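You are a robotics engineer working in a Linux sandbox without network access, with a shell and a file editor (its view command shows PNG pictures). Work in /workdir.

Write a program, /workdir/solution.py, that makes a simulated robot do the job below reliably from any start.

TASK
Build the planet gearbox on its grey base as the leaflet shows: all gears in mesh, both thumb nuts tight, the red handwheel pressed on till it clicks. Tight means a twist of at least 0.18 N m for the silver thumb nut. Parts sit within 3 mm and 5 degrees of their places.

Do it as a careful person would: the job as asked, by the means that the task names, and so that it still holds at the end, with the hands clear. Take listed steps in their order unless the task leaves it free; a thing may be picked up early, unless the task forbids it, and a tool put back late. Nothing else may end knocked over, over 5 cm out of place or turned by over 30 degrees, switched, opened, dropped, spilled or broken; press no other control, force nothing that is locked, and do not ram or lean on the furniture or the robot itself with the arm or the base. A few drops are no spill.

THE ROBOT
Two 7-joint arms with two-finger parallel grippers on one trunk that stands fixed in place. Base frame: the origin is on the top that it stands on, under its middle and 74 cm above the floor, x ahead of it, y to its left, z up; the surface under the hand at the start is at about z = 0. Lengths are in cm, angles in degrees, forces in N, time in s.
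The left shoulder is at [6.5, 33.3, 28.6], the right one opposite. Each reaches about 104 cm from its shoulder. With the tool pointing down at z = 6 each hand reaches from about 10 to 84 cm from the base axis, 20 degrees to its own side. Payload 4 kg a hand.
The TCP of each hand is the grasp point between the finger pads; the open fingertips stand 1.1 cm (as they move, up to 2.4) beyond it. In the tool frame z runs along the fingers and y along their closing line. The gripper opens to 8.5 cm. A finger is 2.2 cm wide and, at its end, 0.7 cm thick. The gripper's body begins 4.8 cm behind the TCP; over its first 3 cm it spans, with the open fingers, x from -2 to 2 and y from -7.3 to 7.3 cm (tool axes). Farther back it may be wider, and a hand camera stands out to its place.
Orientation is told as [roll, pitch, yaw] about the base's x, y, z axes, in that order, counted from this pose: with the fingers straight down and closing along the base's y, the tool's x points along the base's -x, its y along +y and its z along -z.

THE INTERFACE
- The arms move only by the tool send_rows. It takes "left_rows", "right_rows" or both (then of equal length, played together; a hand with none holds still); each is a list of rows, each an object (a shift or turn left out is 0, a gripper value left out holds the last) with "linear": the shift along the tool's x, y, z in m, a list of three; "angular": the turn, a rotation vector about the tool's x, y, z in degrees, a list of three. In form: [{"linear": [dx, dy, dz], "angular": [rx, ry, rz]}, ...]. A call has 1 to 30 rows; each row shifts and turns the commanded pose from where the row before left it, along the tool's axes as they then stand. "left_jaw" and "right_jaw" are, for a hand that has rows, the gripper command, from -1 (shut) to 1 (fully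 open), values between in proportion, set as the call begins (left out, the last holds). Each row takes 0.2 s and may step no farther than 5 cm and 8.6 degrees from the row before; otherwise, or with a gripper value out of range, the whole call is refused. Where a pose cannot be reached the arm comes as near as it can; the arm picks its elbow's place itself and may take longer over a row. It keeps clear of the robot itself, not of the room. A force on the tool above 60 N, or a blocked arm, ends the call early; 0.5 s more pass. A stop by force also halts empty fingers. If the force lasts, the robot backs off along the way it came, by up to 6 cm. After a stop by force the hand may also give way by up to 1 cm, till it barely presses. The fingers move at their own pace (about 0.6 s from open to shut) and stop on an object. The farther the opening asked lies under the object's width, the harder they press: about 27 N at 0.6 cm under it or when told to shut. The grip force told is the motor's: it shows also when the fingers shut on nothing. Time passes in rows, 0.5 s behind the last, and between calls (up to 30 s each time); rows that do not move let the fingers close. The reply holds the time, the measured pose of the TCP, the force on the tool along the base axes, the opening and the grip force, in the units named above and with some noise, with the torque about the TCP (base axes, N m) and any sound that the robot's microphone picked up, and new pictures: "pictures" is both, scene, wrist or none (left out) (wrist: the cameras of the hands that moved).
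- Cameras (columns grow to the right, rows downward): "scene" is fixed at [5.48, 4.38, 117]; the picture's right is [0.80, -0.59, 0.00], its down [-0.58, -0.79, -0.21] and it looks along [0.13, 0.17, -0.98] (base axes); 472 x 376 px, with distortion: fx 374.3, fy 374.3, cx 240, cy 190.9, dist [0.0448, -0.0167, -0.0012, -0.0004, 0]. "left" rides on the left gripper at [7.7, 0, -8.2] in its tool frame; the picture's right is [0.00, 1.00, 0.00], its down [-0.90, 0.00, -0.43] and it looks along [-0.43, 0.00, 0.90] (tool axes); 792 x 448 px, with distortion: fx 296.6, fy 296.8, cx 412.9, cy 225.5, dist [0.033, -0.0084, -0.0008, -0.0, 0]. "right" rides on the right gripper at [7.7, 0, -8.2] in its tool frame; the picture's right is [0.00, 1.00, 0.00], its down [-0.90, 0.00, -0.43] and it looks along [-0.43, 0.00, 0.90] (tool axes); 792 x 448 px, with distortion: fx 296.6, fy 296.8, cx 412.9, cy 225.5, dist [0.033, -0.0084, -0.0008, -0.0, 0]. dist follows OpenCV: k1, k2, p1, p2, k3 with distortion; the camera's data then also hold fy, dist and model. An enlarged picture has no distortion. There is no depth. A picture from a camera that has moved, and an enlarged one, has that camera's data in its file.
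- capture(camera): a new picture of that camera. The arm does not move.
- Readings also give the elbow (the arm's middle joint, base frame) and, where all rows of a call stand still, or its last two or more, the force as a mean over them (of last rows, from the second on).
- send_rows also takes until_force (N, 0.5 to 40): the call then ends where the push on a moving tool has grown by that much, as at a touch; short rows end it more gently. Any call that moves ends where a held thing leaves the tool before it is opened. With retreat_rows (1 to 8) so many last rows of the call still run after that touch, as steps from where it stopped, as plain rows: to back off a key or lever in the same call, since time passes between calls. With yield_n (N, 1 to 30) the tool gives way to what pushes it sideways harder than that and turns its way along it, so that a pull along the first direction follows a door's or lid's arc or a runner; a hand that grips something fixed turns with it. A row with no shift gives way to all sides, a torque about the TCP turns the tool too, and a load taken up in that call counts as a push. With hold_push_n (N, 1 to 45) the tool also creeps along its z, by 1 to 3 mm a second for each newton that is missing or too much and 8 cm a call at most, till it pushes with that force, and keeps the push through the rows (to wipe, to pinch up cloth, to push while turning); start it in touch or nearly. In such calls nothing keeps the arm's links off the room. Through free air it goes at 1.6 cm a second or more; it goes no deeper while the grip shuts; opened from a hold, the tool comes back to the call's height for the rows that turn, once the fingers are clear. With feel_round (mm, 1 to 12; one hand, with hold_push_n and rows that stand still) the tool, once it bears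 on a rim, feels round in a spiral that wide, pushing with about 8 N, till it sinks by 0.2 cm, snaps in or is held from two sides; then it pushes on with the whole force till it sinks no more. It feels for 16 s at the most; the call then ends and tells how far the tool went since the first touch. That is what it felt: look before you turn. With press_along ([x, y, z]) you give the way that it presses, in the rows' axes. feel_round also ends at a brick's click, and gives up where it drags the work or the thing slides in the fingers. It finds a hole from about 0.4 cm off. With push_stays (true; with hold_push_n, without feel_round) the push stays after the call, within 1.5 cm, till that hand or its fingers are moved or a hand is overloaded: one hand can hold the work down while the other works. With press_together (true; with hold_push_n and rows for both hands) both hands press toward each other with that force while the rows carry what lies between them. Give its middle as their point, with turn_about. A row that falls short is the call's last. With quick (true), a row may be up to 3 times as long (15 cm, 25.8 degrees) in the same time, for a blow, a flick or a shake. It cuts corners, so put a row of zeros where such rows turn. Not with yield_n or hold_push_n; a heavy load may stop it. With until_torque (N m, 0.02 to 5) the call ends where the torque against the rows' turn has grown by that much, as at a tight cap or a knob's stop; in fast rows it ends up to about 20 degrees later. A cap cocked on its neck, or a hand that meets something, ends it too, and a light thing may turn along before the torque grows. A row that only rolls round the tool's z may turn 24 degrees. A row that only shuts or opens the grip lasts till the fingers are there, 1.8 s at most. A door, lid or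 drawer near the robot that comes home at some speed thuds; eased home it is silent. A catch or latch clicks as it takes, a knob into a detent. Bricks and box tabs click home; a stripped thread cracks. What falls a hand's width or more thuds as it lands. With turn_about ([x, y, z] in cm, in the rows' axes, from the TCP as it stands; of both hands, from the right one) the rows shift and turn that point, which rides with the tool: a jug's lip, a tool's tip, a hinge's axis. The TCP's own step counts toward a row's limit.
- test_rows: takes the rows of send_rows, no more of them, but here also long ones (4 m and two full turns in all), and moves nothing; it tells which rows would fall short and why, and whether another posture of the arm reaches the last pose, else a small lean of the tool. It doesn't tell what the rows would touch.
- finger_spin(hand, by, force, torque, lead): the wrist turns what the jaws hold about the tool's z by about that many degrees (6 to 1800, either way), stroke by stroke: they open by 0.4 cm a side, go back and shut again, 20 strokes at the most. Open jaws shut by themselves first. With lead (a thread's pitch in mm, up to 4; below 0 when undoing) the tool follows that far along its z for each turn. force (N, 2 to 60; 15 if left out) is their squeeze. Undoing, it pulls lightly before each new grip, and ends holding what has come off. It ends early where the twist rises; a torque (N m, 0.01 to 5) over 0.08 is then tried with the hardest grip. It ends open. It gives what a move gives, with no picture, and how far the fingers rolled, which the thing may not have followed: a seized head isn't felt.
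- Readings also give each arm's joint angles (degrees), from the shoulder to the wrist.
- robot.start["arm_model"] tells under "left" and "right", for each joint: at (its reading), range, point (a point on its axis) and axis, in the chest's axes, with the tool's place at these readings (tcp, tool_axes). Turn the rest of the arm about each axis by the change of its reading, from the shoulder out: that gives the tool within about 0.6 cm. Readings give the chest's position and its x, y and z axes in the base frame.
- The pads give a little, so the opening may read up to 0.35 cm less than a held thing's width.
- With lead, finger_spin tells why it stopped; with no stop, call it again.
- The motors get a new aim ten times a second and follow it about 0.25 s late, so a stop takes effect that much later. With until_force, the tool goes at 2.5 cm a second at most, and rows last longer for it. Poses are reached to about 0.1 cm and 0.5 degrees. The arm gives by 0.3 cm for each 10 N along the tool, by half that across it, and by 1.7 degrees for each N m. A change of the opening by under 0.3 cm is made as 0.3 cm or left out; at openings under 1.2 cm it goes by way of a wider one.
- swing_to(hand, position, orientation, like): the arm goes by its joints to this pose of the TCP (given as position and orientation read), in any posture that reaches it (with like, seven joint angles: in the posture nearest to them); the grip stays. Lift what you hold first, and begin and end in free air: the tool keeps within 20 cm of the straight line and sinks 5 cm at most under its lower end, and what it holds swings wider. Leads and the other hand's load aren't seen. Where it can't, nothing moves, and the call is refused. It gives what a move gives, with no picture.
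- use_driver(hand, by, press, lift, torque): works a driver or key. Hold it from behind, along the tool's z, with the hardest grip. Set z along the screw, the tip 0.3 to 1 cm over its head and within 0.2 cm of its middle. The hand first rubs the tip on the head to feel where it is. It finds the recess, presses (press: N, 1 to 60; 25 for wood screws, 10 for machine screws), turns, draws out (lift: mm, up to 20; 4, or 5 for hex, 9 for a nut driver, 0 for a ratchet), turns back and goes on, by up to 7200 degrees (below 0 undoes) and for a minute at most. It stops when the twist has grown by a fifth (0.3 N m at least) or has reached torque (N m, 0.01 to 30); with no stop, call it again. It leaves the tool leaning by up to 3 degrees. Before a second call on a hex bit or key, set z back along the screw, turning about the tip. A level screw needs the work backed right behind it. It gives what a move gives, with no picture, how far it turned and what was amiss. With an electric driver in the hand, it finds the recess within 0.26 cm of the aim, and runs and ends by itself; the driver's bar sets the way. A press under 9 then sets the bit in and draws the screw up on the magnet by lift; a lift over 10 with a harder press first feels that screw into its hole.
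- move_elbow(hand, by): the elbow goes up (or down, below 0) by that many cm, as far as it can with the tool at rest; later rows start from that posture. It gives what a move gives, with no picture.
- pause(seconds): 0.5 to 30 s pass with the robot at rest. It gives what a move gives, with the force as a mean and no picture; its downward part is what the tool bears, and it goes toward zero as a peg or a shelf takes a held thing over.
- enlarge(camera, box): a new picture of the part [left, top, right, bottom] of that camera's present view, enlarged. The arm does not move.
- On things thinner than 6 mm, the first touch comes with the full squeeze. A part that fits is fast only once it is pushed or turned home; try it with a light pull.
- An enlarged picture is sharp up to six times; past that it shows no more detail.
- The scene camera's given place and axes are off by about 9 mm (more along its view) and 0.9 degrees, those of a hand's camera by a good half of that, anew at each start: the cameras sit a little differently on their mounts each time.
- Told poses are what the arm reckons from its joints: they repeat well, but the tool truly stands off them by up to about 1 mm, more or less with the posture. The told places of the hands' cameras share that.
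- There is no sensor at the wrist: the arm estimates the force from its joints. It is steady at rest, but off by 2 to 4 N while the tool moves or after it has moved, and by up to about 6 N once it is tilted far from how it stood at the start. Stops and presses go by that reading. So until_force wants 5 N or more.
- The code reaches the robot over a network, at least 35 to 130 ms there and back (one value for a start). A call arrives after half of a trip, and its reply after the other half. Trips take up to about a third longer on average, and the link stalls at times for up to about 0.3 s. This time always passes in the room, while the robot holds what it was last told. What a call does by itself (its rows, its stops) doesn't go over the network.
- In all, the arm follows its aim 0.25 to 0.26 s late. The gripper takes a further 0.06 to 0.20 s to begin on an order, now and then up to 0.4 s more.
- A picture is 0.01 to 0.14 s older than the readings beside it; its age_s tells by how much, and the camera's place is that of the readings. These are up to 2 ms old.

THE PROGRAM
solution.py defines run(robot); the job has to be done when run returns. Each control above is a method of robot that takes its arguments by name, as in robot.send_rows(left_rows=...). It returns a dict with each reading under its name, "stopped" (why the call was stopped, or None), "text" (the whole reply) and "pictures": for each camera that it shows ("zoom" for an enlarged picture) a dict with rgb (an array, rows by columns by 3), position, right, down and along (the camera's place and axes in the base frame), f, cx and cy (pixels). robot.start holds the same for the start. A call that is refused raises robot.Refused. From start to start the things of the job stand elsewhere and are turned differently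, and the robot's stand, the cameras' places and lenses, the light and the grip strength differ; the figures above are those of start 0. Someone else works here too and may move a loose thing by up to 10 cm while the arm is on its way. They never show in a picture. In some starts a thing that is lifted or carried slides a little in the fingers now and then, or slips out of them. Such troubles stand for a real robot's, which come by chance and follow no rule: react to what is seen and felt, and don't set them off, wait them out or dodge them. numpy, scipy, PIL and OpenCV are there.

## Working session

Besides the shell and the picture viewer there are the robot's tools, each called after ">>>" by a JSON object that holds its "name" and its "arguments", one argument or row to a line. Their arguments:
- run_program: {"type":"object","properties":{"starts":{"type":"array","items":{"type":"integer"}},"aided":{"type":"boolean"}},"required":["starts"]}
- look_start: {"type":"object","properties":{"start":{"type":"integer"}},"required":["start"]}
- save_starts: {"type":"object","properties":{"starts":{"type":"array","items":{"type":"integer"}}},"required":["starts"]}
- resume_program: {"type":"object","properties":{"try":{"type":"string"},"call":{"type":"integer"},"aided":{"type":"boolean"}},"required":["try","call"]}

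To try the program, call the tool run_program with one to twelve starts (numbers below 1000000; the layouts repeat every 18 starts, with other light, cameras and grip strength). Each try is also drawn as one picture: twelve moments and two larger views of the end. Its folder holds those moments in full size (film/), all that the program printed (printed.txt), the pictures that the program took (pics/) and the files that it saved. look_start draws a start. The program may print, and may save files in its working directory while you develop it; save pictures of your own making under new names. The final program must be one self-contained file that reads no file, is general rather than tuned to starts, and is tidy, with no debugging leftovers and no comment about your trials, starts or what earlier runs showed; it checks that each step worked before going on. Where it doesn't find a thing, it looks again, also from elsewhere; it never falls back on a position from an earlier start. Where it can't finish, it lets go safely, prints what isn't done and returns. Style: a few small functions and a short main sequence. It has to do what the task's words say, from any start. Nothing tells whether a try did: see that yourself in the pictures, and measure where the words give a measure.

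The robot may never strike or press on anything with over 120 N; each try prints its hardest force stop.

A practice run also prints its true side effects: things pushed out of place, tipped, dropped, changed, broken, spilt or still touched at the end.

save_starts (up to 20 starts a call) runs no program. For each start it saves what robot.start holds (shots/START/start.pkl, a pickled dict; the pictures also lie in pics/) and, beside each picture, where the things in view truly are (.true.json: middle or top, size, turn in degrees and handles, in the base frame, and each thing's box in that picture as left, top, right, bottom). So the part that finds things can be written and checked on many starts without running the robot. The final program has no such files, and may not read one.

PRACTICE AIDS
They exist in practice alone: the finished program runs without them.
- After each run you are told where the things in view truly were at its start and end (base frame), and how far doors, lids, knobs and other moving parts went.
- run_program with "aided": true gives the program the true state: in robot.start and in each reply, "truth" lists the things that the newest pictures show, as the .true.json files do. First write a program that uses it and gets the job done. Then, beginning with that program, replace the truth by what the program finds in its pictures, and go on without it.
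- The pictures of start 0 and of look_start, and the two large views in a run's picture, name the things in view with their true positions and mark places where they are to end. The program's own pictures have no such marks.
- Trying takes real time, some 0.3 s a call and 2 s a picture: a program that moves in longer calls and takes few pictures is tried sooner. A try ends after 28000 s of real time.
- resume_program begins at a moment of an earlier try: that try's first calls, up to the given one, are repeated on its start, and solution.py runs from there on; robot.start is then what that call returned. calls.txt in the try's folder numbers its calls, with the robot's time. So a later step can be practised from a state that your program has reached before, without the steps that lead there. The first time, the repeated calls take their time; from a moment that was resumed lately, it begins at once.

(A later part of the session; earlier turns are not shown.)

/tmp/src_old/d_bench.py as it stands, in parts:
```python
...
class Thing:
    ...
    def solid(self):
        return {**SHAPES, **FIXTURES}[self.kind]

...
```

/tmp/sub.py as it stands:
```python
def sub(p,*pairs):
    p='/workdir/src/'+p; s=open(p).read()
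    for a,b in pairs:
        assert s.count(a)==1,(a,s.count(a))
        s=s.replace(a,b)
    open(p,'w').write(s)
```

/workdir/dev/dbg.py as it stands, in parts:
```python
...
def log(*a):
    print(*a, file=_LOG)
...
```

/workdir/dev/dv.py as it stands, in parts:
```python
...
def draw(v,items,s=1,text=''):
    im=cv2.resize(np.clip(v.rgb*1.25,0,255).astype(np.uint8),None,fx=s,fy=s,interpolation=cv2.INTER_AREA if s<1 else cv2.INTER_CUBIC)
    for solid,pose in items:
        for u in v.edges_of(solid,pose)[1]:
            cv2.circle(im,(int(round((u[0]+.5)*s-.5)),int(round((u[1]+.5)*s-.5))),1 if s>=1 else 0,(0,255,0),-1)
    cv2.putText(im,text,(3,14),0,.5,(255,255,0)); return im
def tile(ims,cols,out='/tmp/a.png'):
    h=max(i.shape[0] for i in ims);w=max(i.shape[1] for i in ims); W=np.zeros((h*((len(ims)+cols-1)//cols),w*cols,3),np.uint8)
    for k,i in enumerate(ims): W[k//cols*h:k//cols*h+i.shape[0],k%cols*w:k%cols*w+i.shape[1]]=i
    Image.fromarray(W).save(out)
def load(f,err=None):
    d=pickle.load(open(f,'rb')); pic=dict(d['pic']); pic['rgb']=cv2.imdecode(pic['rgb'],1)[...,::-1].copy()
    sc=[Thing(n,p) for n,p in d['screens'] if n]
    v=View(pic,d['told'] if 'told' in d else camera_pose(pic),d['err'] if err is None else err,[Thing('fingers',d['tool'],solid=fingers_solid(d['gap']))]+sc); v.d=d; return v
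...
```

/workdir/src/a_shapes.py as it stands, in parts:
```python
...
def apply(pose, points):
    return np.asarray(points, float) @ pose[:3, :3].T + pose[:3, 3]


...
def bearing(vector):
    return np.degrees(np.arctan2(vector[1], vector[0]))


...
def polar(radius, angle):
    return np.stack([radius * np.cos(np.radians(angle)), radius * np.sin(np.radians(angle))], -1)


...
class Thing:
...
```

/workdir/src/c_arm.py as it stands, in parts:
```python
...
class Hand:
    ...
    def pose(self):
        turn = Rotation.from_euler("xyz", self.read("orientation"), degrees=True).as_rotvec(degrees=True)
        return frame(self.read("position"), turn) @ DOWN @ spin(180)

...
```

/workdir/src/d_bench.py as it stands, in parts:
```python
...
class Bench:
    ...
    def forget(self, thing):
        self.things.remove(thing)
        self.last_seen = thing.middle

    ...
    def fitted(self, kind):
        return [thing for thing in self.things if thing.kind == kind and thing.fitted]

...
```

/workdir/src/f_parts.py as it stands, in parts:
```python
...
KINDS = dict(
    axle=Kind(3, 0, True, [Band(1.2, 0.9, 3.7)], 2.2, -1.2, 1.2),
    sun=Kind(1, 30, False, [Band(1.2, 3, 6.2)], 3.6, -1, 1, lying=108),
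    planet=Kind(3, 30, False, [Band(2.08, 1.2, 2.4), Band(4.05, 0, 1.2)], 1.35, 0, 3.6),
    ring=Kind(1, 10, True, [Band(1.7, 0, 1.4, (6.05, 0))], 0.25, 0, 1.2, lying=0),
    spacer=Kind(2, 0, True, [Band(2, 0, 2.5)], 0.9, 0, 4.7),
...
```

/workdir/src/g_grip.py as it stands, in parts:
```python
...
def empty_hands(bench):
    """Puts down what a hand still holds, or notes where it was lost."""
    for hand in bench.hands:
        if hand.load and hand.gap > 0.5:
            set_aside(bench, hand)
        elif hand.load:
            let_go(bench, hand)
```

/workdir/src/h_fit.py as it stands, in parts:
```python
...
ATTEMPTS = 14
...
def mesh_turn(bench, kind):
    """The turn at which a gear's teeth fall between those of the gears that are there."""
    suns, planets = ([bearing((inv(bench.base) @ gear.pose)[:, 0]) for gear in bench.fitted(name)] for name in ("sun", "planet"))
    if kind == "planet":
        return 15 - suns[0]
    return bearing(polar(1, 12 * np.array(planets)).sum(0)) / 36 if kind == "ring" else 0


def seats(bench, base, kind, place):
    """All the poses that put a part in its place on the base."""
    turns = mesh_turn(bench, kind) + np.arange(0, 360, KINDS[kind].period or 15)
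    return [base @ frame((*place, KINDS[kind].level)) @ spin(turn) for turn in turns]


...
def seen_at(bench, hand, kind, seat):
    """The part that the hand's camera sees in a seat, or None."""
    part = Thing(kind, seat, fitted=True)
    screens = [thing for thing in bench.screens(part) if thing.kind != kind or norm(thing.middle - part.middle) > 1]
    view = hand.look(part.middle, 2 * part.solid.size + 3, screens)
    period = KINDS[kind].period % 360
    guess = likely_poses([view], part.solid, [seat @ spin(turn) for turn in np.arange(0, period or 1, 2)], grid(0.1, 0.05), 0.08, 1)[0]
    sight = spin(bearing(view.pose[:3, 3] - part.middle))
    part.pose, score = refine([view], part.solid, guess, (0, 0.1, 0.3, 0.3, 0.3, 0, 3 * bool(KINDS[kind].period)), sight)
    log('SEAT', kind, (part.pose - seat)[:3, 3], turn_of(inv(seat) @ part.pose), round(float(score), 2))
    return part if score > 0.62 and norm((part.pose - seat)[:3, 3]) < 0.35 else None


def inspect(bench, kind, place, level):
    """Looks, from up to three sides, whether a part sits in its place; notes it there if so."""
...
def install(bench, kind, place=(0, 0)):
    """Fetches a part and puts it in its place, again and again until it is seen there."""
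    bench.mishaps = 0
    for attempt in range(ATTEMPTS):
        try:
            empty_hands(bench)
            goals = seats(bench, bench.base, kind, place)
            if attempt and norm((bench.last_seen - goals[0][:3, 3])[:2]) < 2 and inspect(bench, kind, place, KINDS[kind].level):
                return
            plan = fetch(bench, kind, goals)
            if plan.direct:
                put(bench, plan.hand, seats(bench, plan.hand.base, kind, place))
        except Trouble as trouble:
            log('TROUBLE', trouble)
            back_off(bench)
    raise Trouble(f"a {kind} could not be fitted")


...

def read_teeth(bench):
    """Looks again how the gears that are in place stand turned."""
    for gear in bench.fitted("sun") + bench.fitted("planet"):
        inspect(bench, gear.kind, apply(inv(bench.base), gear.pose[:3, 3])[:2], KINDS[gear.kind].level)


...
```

```bash
cd /workdir; cat src/b_vision.py
```

```text
# ---------------------------------------------------------------- pictures

class View:
    """An enlarged picture, the pose of its camera, and the things that may hide others in it."""

    def __init__(self, picture, told, mount_error, screens):
        self.rgb, self.focus = picture["rgb"], picture["f"]
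        self.centre = np.array([picture["cx"], picture["cy"]])
        self.told, self.pose, self.screens = told, told @ mount_error, screens
        self.limit = np.array(self.rgb.shape[1::-1]) - 1
        logs = np.log(cv2.GaussianBlur(self.rgb.astype(np.float32), (0, 0), 0.9) + 20)
        self.tones = np.dstack([logs.mean(2), 1.5 * (logs[..., 0] - logs[..., 1]), logs[..., 2] - logs[..., 1]])
        self.explained = np.zeros(self.rgb.shape[:2], bool)
        self.maps = {}

    def pixels(self, points, camera=None):
        seen = apply(inv(self.pose if camera is None else camera), points)
        return self.centre + self.focus * seen[..., :2] / np.maximum(seen[..., 2:], 0.1)

    def ground(self, pixels, height=0.0):
        rays = (pixels - self.centre) / self.focus @ self.pose[:3, :2].T + self.pose[:3, 2]
        return self.pose[:3, 3] + rays * (height - self.pose[2, 3]) / np.minimum(rays[..., 2:], -0.01)

    def scale(self, point):
        """Pixels to a cm at a point."""
        return self.focus / max(apply(inv(self.pose), point)[2], 0.1)

    def shows(self, points, margin=4):
        pixels = self.pixels(points)
        shown = ((pixels > margin) & (pixels < self.limit - margin)).all(1)
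        for thing in self.screens:
            shown[shown] = ~thing.hides(points[shown], self.pose[:3, 3])
        return shown

    def edges_of(self, solid, pose):
        """The solid's edge points in sight (own frame), their pixels and normals, and what share they are of those that face the camera."""
        eye = apply(inv(pose), self.pose[:3, 3])
        points, ways = solid.edges(eye)
        facing = np.flatnonzero(~solid.hides(points, eye))
        shown = facing[self.shows(apply(pose, points[facing]))]
        pixels, further = (self.pixels(apply(pose, points[shown] + step * ways[shown])) for step in (0, 0.01))
        return points[shown], pixels, unit(further - pixels)[:, ::-1] * [1, -1], len(shown) / len(facing)

    def nearest_edges(self, pixels, normals, reach):
        """How far along each normal the picture has an edge, and how clear that is (0 to 1)."""
        steps = np.arange(-reach - 2, reach + 3)
        profile = 0
        for aside in (-1.5, 0, 1.5):
            at = np.float32((pixels + aside * normals[:, ::-1] * [1, -1])[:, None] + steps[:, None] * normals[:, None])
            profile += cv2.remap(self.tones, at[..., 0], at[..., 1], cv2.INTER_CUBIC, None, cv2.BORDER_REPLICATE) / 3
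        slope = norm(profile[:, 2:] - profile[:, :-2], axis=2) / 2
        before, here, after = slope[:, :-2], slope[:, 1:-1], slope[:, 2:]
        merit = ((here >= before) & (here >= after)) * np.sqrt(here) * np.exp(-0.5 * (steps[2:-2] / reach) ** 2)
        best = np.arange(len(pixels)), merit.argmax(1)
        fine = (before - after)[best] / np.minimum(2 * (before - 2 * here + after)[best], -1e-6)
        clear = np.clip((here[best] - 0.005) / 0.012, 0, 1) * (merit[best] > 0)
        return steps[2:-2][best[1]] + np.clip(fine, -0.5, 0.5), clear

    def disregard(self, things, pixels):
        """Takes the edges of known things, so many pixels wide, for explained: they count only half for anything else."""
        for thing in things:
            self.explained[tuple(self.edges_of(thing.solid, thing.pose)[1].astype(int).T[::-1])] = True
        self.explained = widen(self.explained, pixels) > 0

    def edge_field(self):
        """For each pixel: how strong an edge is there, and the cosine and sine of twice its direction."""
        dx, dy = (cv2.Sobel(self.tones, -1, *order, scale=1 / 8) for order in ((1, 0), (0, 1)))
        cos2, sin2 = (cv2.GaussianBlur(a.sum(2), (0, 0), 1.2) for a in (dx * dx - dy * dy, 2 * dx * dy))
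        power = np.hypot(cos2, sin2) + 1e-12
        return np.sqrt(power), cos2 / power, sin2 / power

    def edge_maps(self, spread):
        """For eight directions: how clearly an edge runs across that direction within spread pixels."""
        if spread not in self.maps:
            strength, cos2, sin2 = self.edge_field()
            clear = np.clip((strength - max(0.004, 1.6 * np.median(strength))) / 0.012, 0, 1 - self.explained / 2)
            maps = [clear * np.maximum(c * cos2 + s * sin2, 0) ** 2 for c, s in polar(1, np.arange(8) * 45)]
            self.maps[spread] = np.array([cv2.blur(widen(m, spread), (spread + 1 | 1,) * 2) for m in maps])
        return self.maps[spread]

    def agreement(self, solid, pose, shifts=np.zeros((1, 3)), tolerance=0.04):
        """How well the picture bears out the solid's edges (0 to 1), for each shift of the pose. Each direction counts alike."""
        _, pixels, normals, in_sight = self.edges_of(solid, pose)
        if len(pixels) < 12:
            return np.zeros(len(shifts))
        some = np.unique(np.linspace(0, len(pixels) - 1, 160).astype(int))
        direction = np.round(bearing(normals[some].T) / 22.5).astype(int) % 8
        weights = 1 / (np.bincount(direction // 2)[direction // 2] + 0.1 * len(some))
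        middle = apply(pose, solid.middle)
        maps = self.edge_maps(int(np.ceil(tolerance * self.scale(middle) / 2) * 2))
        moved = pixels[some] + (self.pixels(middle + shifts) - self.pixels(middle))[:, None]
        column, row = np.clip(moved + 0.5, 0, self.limit).astype(int).T
        return min(1, in_sight / 0.7) * np.average(maps[direction[:, None], row, column], axis=0, weights=weights)


def widen(image, reach):
    return cv2.dilate(np.float32(image), cv2.getStructuringElement(cv2.MORPH_ELLIPSE, (2 * reach + 1,) * 2))


def camera_pose(picture):
    axes = Rotation.from_matrix(np.c_[picture["right"], picture["down"], picture["along"]])
    return frame(picture["position"], axes.as_rotvec(degrees=True))


def likely_poses(views, solid, poses, shifts, tolerance, count):
    """The few poses, each at its best shift, that agree most with the pictures."""
    found = []
    for pose in poses:
        scores = sum(view.agreement(solid, pose, shifts, tolerance) for view in views)
        found.append((scores.max(), frame(shifts[scores.argmax()]) @ pose))
    return [pose for _, pose in sorted(found, key=lambda pair: -pair[0])[:count]]


def fit_edges(views, solid, model, leeway, reaches):
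    """Fits the numbers of model(numbers) -> (pose, camera mount error or None); leeway is how far each may stray."""
    numbers, stiffness = np.zeros(len(leeway)), np.diag(1 / np.square(leeway))

    def misfit(values):
        pose, error = model(values)
        return np.concatenate([((view.pixels(apply(pose, points), None if error is None else view.told @ error)
                                 - goals) * normals).sum(1) / slack for view, points, goals, normals, slack, _ in matches])

    for reach in reaches:
        pose, error = model(numbers)
        matches = []
        for view in views:
            view.pose = view.pose if error is None else view.told @ error
            points, pixels, normals, _ = view.edges_of(solid, pose)
            if len(points) < 12:
                return numbers
            span = max(3, round(reach * view.scale(apply(pose, solid.middle))))
            offsets, clear = view.nearest_edges(pixels, normals, span)
            matches.append((view, points, pixels + offsets[:, None] * normals, normals, max(1, span / 4), clear))
        clear, miss = np.concatenate([match[-1] for match in matches]), misfit(numbers)
        slopes = np.array([(misfit(numbers + nudge) - miss) / 1e-3 for nudge in 1e-3 * np.eye(len(numbers))]).T
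        change = np.zeros(len(numbers))
        for power in (1, 1, 1, 2, 2, 2):
            weighted = slopes.T * clear / (1 + (miss + slopes @ change) ** 2) ** power
            change = -np.linalg.solve(weighted @ slopes + stiffness, weighted @ miss + stiffness @ numbers)
        numbers = numbers + change
    return numbers


def refine(views, solid, pose, leeway, axes=np.eye(4), reaches=(0.25, 0.15, 0.1, 0.06, 0.04)):
    """The pose that fits best, and its score in the worst picture. leeway: shifts along and turns about the axes, then its own spin."""
    pivot = axes.copy()
    pivot[:3, 3] = apply(pose, solid.middle)

    def model(numbers):
        return pivot @ frame(numbers[:3], numbers[3:6]) @ inv(pivot) @ pose @ spin(numbers[6]), None

    fitted = model(fit_edges(views, solid, model, np.maximum(leeway, 1e-4), reaches))[0]
    return fitted, min(view.agreement(solid, fitted)[0] for view in views)
```

```bash
cd /workdir; cat > /tmp/t40.py <<'E'
import sys; sys.path.insert(0,'/workdir/dev')
from dv import *
ims=[]
for run,n in [('023_start0',158),('025_start28',101),('026_start31',89),('027_start39',117),('024_start4',97),('024_start2',133)]:
    try: v=load(f'/workdir/runs/{run}/v{n:03d}.pkl')
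    except Exception as e: print(run,e); continue
    items=[(Thing(k,p).solid,p) for k,p,f,s in v.d['things'] if k in KINDS and f]
    ims.append(draw(v,items,.6,run+' '+str(n)))
tile(ims,3)
E
python3 /tmp/t40.py; grep -A1 "look v158" runs/023_start0/log.txt | cut -c1-120;  grep -A1 "look v101" runs/025_start28/log.txt | cut -c1-120; grep -A1 "look v089" runs/026_start31/log.txt | cut -c1-120; grep -A1 "look v117" runs/027_start39/log.txt | cut -c1-120; cat src/c_arm.py
```

```text
  look v158 left seen_at [37.85 22.57  2.79] 7.750789408087881
SEAT planet [ 0.02  0.08 -0.02] [ 0.    0.02 14.92] 0.23
  look v101 right seen_at [32.94  7.54  2.71] 7.750789408087881
SEAT planet [ 0. -0. -0.] [-0.23  0.06 16.05] 0.63
  look v089 right seen_at [37.97 12.58  2.8 ] 7.750789408087881
SEAT planet [ 0.02  0.01 -0.02] [-0.17 -0.5  14.09] 0.63
  look v117 left seen_at [37.87 12.53  2.82] 7.750789408087881
SEAT planet [ 0.02 -0.01 -0.01] [ 0.08 -0.4  15.03] 0.63


# ---------------------------------------------------------------- the arms

DOWN = frame(turn=(180, 0, 0))
OPEN = 8.5


def tool_pose(at, heading, tilt=0):
    """Fingers down, the camera on the side of heading; tilt swings the fingers away from that side."""
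    return frame(at) @ spin(heading) @ pitch(tilt) @ DOWN


def pitch(angle):
    return frame(turn=(0, angle, 0))


def fingertip(gap):
    """How far the fingertips stand beyond the TCP."""
    return np.sqrt(5.75 ** 2 - (gap / 2 - 0.55) ** 2) - 3.3


def hand_boxes(gap):
    """The room that the hand takes, as (low corner, high corner) in the tool frame."""
    tip, pad = fingertip(gap), gap / 2
    finger = np.array([[(-1.1, pad, tip - 1.2), (1.1, pad + 0.8, tip)], [(-1.2, pad, tip - 3.8), (1.2, pad + 1.5, tip - 1.2)],
                       [(-2, pad, -4.8), (2, pad + 3.5, tip - 3.8)]])
    body = [[(-2.3, -7.6, -7.8), (2.3, 7.6, -4.5)], [(-6.3, -7.6, -38), (6.3, 7.6, -7.8)], [(2, -4.2, -14), (11.3, 4.2, -6)]]
    return np.vstack([finger, np.sort(finger * (1, -1, 1), axis=1), body])


def from_boxes(boxes, points):
    """How far points of the tool frame keep from the boxes, up to 3 cm; below 0 if they are inside."""
    points = points[(abs(points - (0, 0, -14)) < (16, 16, 26)).all(1)]
    outside = np.maximum(boxes[:, :1] - points, points - boxes[:, 1:])
    return (norm(np.maximum(outside, 0), axis=2) + np.minimum(outside.max(2), 0)).min(initial=3)


def fingers_solid(gap):
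    tip, pad = fingertip(gap), max(gap / 2, 0.05)
    return Solid(-8, *[(z, box(-x, x, pad, pad + y), box(-x, x, -pad - y, -pad))
                       for z, x, y in ((tip - 3.8, 2, 5), (tip - 1.2, 1.15, 1.5), (tip + 0.05, 1.15, 0.9))], step=2)


def between(start, goal, share):
    pose = start @ frame(turn=turn_of(inv(start) @ goal) * share)
    pose[:3, 3] += (goal - start)[:3, 3] * share
    return pose


class Hand:
    def __init__(self, robot, name, readings):
        self.robot, self.name, self.readings = robot, name, readings
        model = robot.start["arm_model"][name]
        joints = np.array(model["point"] + [model["tcp"]]) + robot.start["chest position"]
        self.shoulder = np.r_[joints[0, :2], joints[1, 2]]
        self.links = norm(joints[[3, 5, 7]] - joints[[1, 3, 5]], axis=1)
        self.side = np.sign(model["axis"][0][2])
        self.lens = robot.start["pictures"][name]
        self.mount = inv(self.pose) @ camera_pose(self.lens)
        self.mount_error = np.eye(4)
        self.base = None
        self.load, self.width = None, 0
        self.heard = ""

    def read(self, what):
        return np.array(self.readings[f"{self.name}_{what}"], float)

    @property
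    def pose(self):
        turn = Rotation.from_euler("xyz", self.read("orientation"), degrees=True).as_rotvec(degrees=True)
        return frame(self.read("position"), turn) @ DOWN @ spin(180)

    @property
    def gap(self):
        return float(self.read("finger_gap"))

    def call(self, control, **arguments):
        try:
            reply = getattr(self.robot, control)(**arguments)
        except self.robot.Refused as refusal:
            raise Trouble(f"{control} was refused: {refusal}") from None
        self.readings.update(reply)
        self.heard += str(reply.get("heard", ""))
        return reply

    def posture(self, tool):
        """The arm's angles for a tool pose with the elbow straight up: swivel, stoop, bend, twist, nod and roll."""
        upper, fore, last = self.links
        wrist = apply(tool, (0, 0, -last)) - self.shoulder
        bend = np.degrees(np.arccos(np.clip((wrist @ wrist - upper ** 2 - fore ** 2) / (2 * upper * fore), -1, 1)))
        stoop = bearing((wrist[2], norm(wrist[:2]))) - bearing(polar(fore, bend) + (upper, 0))
        rest = inv(spin(bearing(wrist)) @ pitch(stoop + bend)) @ tool
        return np.array([bearing(wrist), stoop, bend, bearing(rest[:2, 2]), lean_of(rest), bearing(rest[2, :2] * [1, -1])])

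    def slack(self, tool):
        """By how many degrees the arm stays within its ranges, and in front of the mast, at a tool pose."""
        angles = self.posture(tool) * (np.sign(self.shoulder[1]), 1, 1, 1, 1, 1)
        return min(*(angles - (-91, -40, 18, -120, 12, -162)), *((115, 90, 141, 120, 112, 162) - angles))

    def limbs(self, angles):
        """The frames of the elbow, the wrist and the tool at the arm's angles."""
        swivel, stoop, bend, twist, nod, roll = angles
        elbow = frame(self.shoulder) @ spin(swivel) @ pitch(stoop) @ up(self.links[0])
        wrist = elbow @ pitch(bend) @ up(self.links[1])
        return np.array([elbow, wrist, wrist @ spin(twist) @ pitch(nod) @ spin(roll + 180) @ up(self.links[2])])

    def arc(self, start, goal, step):
        """Poses at most step cm apart that lead round the shoulder from start to goal."""
        ends = [pose[:3, 3] - self.shoulder for pose in (start, goal)]
        ends = np.array([[norm(end[:2]), bearing(end), end[2], *self.posture(pose)] for end, pose in zip(ends, (start, goal))])
        length = norm((ends[1] - ends[0])[:3] * (1, np.radians(ends[:, 0].max()), 1))
        count = int(max(length, *abs(ends[1] - ends[0])[6:] * (0.6, 0.6, 0.1)) / step) + 1
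        stations = np.linspace(*ends, count + 1)[1:]
        poses = [self.limbs(station[3:])[2] for station in stations]
        for pose, (out, angle, z) in zip(poses, stations[:, :3]):
            pose[:3, 3] = self.shoulder + np.r_[polar(out, angle), z]
        return poses

    def sweep(self, start, goal):
        """The poses that the tool passes when the joints turn evenly from start to goal."""
        ends = self.posture(start), self.posture(goal)
        count = int(max(norm((goal - start)[:3, 3]) / 1.5, abs(ends[1] - ends[0]).max() / 10)) + 2
        return [self.limbs(angles)[2] for angles in np.linspace(*ends, count)[1:]]

    def send(self, rows, **options):
        if "gap" in options:
            options[f"{self.name}_jaw"] = float(np.clip(2 * options.pop("gap") / OPEN - 1, -1, 1))
        return self.call("send_rows", **{f"{self.name}_rows": rows}, **options)

    def follow(self, poses, **options):
        """Goes through the poses, a row to each."""
        steps = [inv(a) @ b for a, b in zip([self.pose] + poses, poses)]
        rows = [dict(linear=(step[:3, 3] / 100).tolist(), angular=turn_of(step).tolist()) for step in steps]
        for first in range(0, len(rows), 28):
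            reply = self.send(rows[first:first + 28] + [{}] * 2, **options)
            if reply["stopped"]:
                break
        return reply

    def move(self, goal, step=1.5, **options):
        """Goes straight to a pose nearby, at most step cm to a row."""
        start = self.pose
        count = int(max(norm((goal - start)[:3, 3]) / step, norm(turn_of(inv(start) @ goal)) / 6)) + 1
        return self.follow([between(start, goal, (k + 1) / count) for k in range(count)], **options)

    def swing(self, goal):
        """Goes to a pose by the joints, and ends with the elbow straight up."""
        swivel, stoop, bend, twist, nod, roll = self.posture(goal)
        like = [self.side * swivel, stoop, 0, bend, -self.side * twist, nod, -self.side * roll]
        turn = Rotation.from_matrix((goal @ spin(180) @ DOWN)[:3, :3]).as_euler("xyz", degrees=True)
        try:
            return self.call("swing_to", hand=self.name, position=goal[:3, 3].tolist(), orientation=turn.tolist(),
                             like=np.array(like).tolist())
        except Trouble as refusal:
            log('REFUSED', refusal)
            return self.follow(self.arc(self.pose, goal, 0.6))

    def unwind(self, roll):
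        """Turns the tool about its z by as much as the last joint stands off this reading."""
        turn = self.side * (self.read("joint angles")[6] - roll)
        return self.send([dict(angular=[0, 0, turn / 20])] * 20 + [{}] * 2)

    def set_gap(self, gap):
        return self.send([{}] * 4, gap=gap)

    def look(self, point, size, screens=()):
        """An enlarged picture that shows about size cm round a point."""
        self.call("pause", seconds=0.5)
        seen = apply(inv(self.pose @ self.mount @ self.mount_error), point)
        limit = np.array(self.lens["rgb"].shape[1::-1])
        half = np.clip(size / 2 * self.lens["f"] / seen[2], limit[1] / 12, limit[1] / 2.2) * limit / limit[1]
        centre = np.clip(self.lens["f"] * seen[:2] / seen[2] + (self.lens["cx"], self.lens["cy"]), half, limit - half)
        reply = self.call("enlarge", camera=self.name, box=np.r_[centre - half, centre + half].astype(int).tolist())
        fingers = Thing("fingers", self.pose, solid=fingers_solid(self.gap))
        return View(reply["pictures"]["zoom"], self.pose @ self.mount, self.mount_error, [fingers, *screens])
```

View /tmp/a.png

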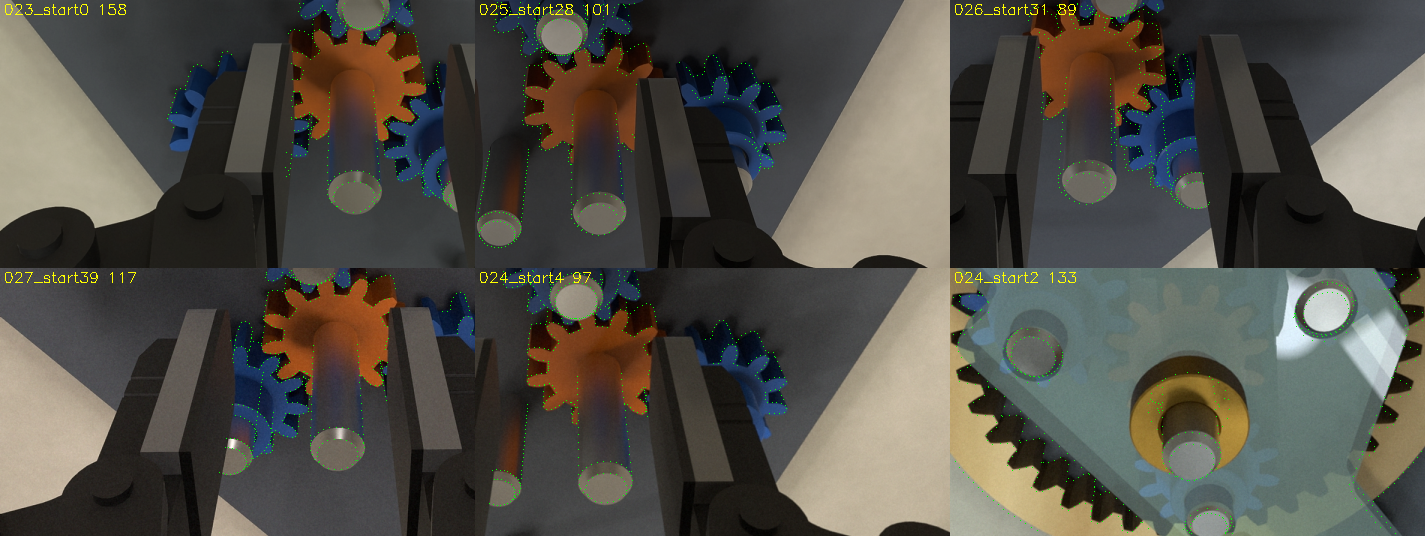

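```bash
cd /workdir; cat > /tmp/e.py <<'E'
import sys; sys.path.insert(0,'/tmp')
from sub import sub
sub('b_vision.py',("len(shown) / len(facing)","len(shown) / max(len(facing), 1)"))
sub('h_fit.py',
('''    suns, planets = ([bearing((inv(bench.base) @ gear.pose)[:, 0]) for gear in bench.fitted(name)] for name in ("sun", "planet"))
    if kind == "planet":
        return 15 - suns[0]
    return bearing(polar(1, 12 * np.array(planets)).sum(0)) / 36 if kind == "ring" else 0
''','''    mates = bench.fitted(dict(sun="planet", planet="sun", ring="planet").get(kind))
    turns = np.array([bearing((inv(bench.base) @ gear.pose)[:, 0]) for gear in mates])
    phase = bearing(polar(1, 12 * turns).sum(0)) / 12
    return phase / 3 if kind == "ring" else (15 - phase) * bool(mates)
'''),
("score > 0.62 and","score > 0.7 + 0.1 * part.solid.large and"),
('''    bench.mishaps = 0
    for attempt in range(ATTEMPTS):
        try:
            empty_hands(bench)
            goals''','''    bench.mishaps = 0
    for attempt in range(ATTEMPTS):
        try:
            if (empty_hands(bench) or attempt == 0) and kind in ("planet", "ring", "plate"):
                check_gears(bench)
            goals'''),
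('''def read_teeth(bench):
    """Looks again how the gears that are in place stand turned."""
    for gear in bench.fitted("sun") + bench.fitted("planet"):
        inspect(bench, gear.kind, apply(inv(bench.base), gear.pose[:3, 3])[:2], KINDS[gear.kind].level)
''','''def check_gears(bench):
    """Looks again how the gears that were put in stand turned, and refits those that have left their seats."""
    gears = [(gear.kind, apply(inv(bench.base), gear.pose[:3, 3])[:2], gear) for kind in ("sun", "planet", "ring") for gear in bench.fitted(kind)]
    for kind, place, gear in gears:
        if not inspect(bench, kind, place, KINDS[kind].level):
            log('TROUBLE unseated', kind)
            bench.forget(gear)
            install(bench, kind, place)
'''))
E
cat /tmp/sub.py; cat src/d_bench.py
```

```text
def sub(p,*pairs):
    p='/workdir/src/'+p; s=open(p).read()
    for a,b in pairs:
        assert s.count(a)==1,(a,s.count(a))
        s=s.replace(a,b)
    open(p,'w').write(s)


# ---------------------------------------------------------------- the bench, and ways across it

BENCH = np.array([40, 60])
PARK_HEIGHT = 48
CHANCE = random.Random(0)


class Bench:
    """What is known of the bench: the base stands in its middle, and walls rise at its far and left edges."""

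    def __init__(self, hands, base):
        self.hands, self.base = hands, base
        self.things = [Thing("base", base), Thing("mast", frame()), *[Thing("post", frame((*hand.shoulder[:2], 0))) for hand in hands],
                       *[Thing("leaflet", self.leaflet_at(23, y, 0)) for y in (-12, 12)]]
        self.last_seen = base[:3, 3]
        self.mishaps = 0

    def leaflet_at(self, x, y, angle):
        return self.base @ frame((x, y, -BASE_HEIGHT)) @ spin(angle) @ frame(turn=(90, 0, 0))

    def whim(self):
        """A chance cost that grows with the mishaps, so that the same thing is not tried again and again."""
        return CHANCE.uniform(0, 5 * max(0, self.mishaps - 1))

    def forget(self, thing):
        self.things.remove(thing)
        self.last_seen = thing.middle

    def loose(self, kind):
        return [thing for thing in self.things if thing.kind == kind and not thing.fitted]

    def fitted(self, kind):
        return [thing for thing in self.things if thing.kind == kind and thing.fitted]

    def lacks(self, kind):
        """Whether a part of this kind is still missing, or has not been made out for sure."""
        return sum(thing.kind == kind and thing.score > SURE for thing in self.things) < KINDS[kind].count

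    def note(self, thing):
        """Adds a thing that was seen; where that makes too many of its kind, the least sure one goes."""
        self.things = [other for other in self.things if other not in self.loose(thing.kind) or norm(other.middle - thing.middle) > 1.5]
        self.things.append(thing)
        if len(self.loose(thing.kind) + self.fitted(thing.kind)) > KINDS[thing.kind].count:
            self.things.remove(min(self.loose(thing.kind), key=lambda other: other.score))

    def screens(self, part):
        """The things that may hide some of a part."""
        return [thing for thing in self.things if thing is not part and norm((thing.middle - part.middle)[:2]) < thing.solid.size + 12]

    def tall(self):
        return [thing for thing in self.things if thing.kind in ("post", "mast", "leaflet")]

    def obstacles(self, hand, but=()):
        waiting = [apply(other.pose @ up(-48), POST.skin * (1.6, 1.6, 1)) for other in self.hands
                   if other is not hand and parked(other)]
        return np.vstack(waiting + [thing.skin for thing in self.things if thing not in but])

    def within(self, points, margin):
        return (abs(apply(inv(self.base), points)[..., :2]) < BENCH - margin).all(-1)

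    def spots(self, step, margin):
        """Points all over the bench's top."""
        spots = apply(self.base, grid(BENCH.max(), step) - (0, 0, BASE_HEIGHT))
        return spots[self.within(spots, margin)]

    def from_walls(self, points):
        return (BENCH - apply(inv(self.base), points)[:, :2]).min()

    def clearance(self, hand, tool, gap, obstacles, load=None):
        """How far the arm at a tool pose keeps from the room; load holds the points of a part in the tool frame."""
        boxes = hand_boxes(gap)
        corners = [corner for low, high in boxes for corner in product(*zip(low, high))]
        if load is not None:
            boxes, corners = np.r_[boxes, [[load.min(0), load.max(0)]]], np.r_[corners, load]
        corners = apply(tool, corners)
        elbow_room = 4 * (self.from_walls(hand.limbs(hand.posture(tool))[:2, :3, 3]) - 7)
        return min(from_boxes(boxes, apply(inv(tool), obstacles)), self.from_walls(corners), 10 * corners[:, 2].min(), elbow_room)

    def allows(self, hand, tool, gap, obstacles, margin, load=None):
        return hand.slack(tool) > 0 and self.clearance(hand, tool, gap, obstacles, load) > margin


def room_round(spots, things):
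    """How far each spot is from the nearest of the things, seen from above."""
    return KDTree(np.vstack([thing.skin[:, :2] for thing in things])).query(spots[:, :2])[0]


def raised(pose, height):
    return up(max(0, height - pose[2, 3])) @ pose


def legs(hand, corners):
    """Splits a way into (start, goal, straight): it goes straight where it only rises or sinks a little, else by the joints."""
    for start, goal in zip(corners, corners[1:]):
        upright, rise = np.allclose(start[:2], goal[:2]), abs(goal[2, 3] - start[2, 3])
        poses = [start] + ([] if upright and rise < 0.01 else hand.arc(start, goal, 10 if upright else 18))
        yield from ((a, b, upright and rise < 10) for a, b in zip(poses, poses[1:]))


def detour(start, goal, free):
    """Corners that lead round the tall things, or None: short moves are tried by chance from both ends until two can be joined."""
    ways = [[[start]], [[goal]]]
    for end in [0, 1] * 150:
        way, other = CHANCE.choice(ways[end]), CHANCE.choice(ways[1 - end][-3:])
        upright = tool_pose(way[-1][:3, 3], bearing(way[-1][:, 1]) + 90 + CHANCE.gauss(0, 60))
        pose = frame((CHANCE.gauss(0, 7), CHANCE.gauss(0, 7), 0)) @ between(way[-1], upright, CHANCE.random())
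        if free([way[-1], pose]):
            ways[end].append(way + [pose])
            if free([pose, other[-1]]):
                return (way + [pose] + other[::-1])[::1 - 2 * end]
    return None


def route(bench, hand, goal):
    """The corners of a free way to goal, or None: up, across and down."""
    start, obstacles, gap = hand.pose, bench.obstacles(hand), hand.gap
    least, load = min(-3, hand.slack(start) - 1), hand.load and hand.load.skin
    narrowest = np.clip(bench.clearance(hand, raised(start, 19), gap, obstacles, load) - 0.1, -0.3, 0.4)

    def free(corners, margin=narrowest, load=load):
        return all(hand.slack(pose) > least and bench.clearance(hand, pose, gap, obstacles, load) > margin
                   for a, b, straight in legs(hand, corners) for pose in (hand.arc(a, b, 1.5) if straight else hand.sweep(a, b)))

    heights = [height for height in (0, 8, 10, 12, 14, 16, 19, 24, 31, 38)
               if free([start, raised(start, height)], -0.5, None) and free([raised(goal, height), goal], 0, None)]
    for margin, height in product((2, 0.8), heights):
        across = [raised(start, height), raised(goal, height)]
        if free(across, margin):
            return [start, *across, goal]
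    height = min(heights, key=lambda height: abs(height - 19), default=0)
    across = heights and detour(raised(start, height), raised(goal, height), free)
    log('DETOUR', hand.name, len(across or []), len(heights))
    return [start, *across, goal] if across else None


def go(hand, corners):
    for _, pose, straight in legs(hand, corners):
        reply = hand.move(pose) if straight else hand.swing(pose)
        if reply["stopped"] or norm(hand.read("wrist_force")) > 15:
            raise Trouble(f"the {hand.name} hand was stopped on its way")


def visit(bench, hand, poses):
    """Brings a hand to the first of the poses that it has a way to, with the other hand parked; False if there is none."""
    for pose in islice(poses, 8):
        if route(bench, hand, pose):
            for other in bench.hands:
                if other is not hand and not parked(other):
                    park(bench, other)
            corners = route(bench, hand, pose)
            if corners:
                go(hand, corners)
                return True
    return False


def travel(bench, hand, goal):
    if not visit(bench, hand, [goal]):
        raise Trouble(f"the {hand.name} hand has no free way")


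def parked(hand):
    return hand.pose[2, 3] > PARK_HEIGHT - 2


def park(bench, hand):
    """Lifts a hand high, as far out to its own side as the wall lets it."""
    obstacles = bench.obstacles(hand)
    for angle in np.sign(hand.shoulder[1]) * np.arange(60, -30, -6):
        goal = tool_pose((*hand.shoulder[:2] + polar(42, angle), PARK_HEIGHT), angle)
        corners = bench.allows(hand, goal, OPEN, obstacles, 2.5) and route(bench, hand, goal)
        if corners:
            return go(hand, corners)
    raise Trouble(f"the {hand.name} hand has no place to wait")
```

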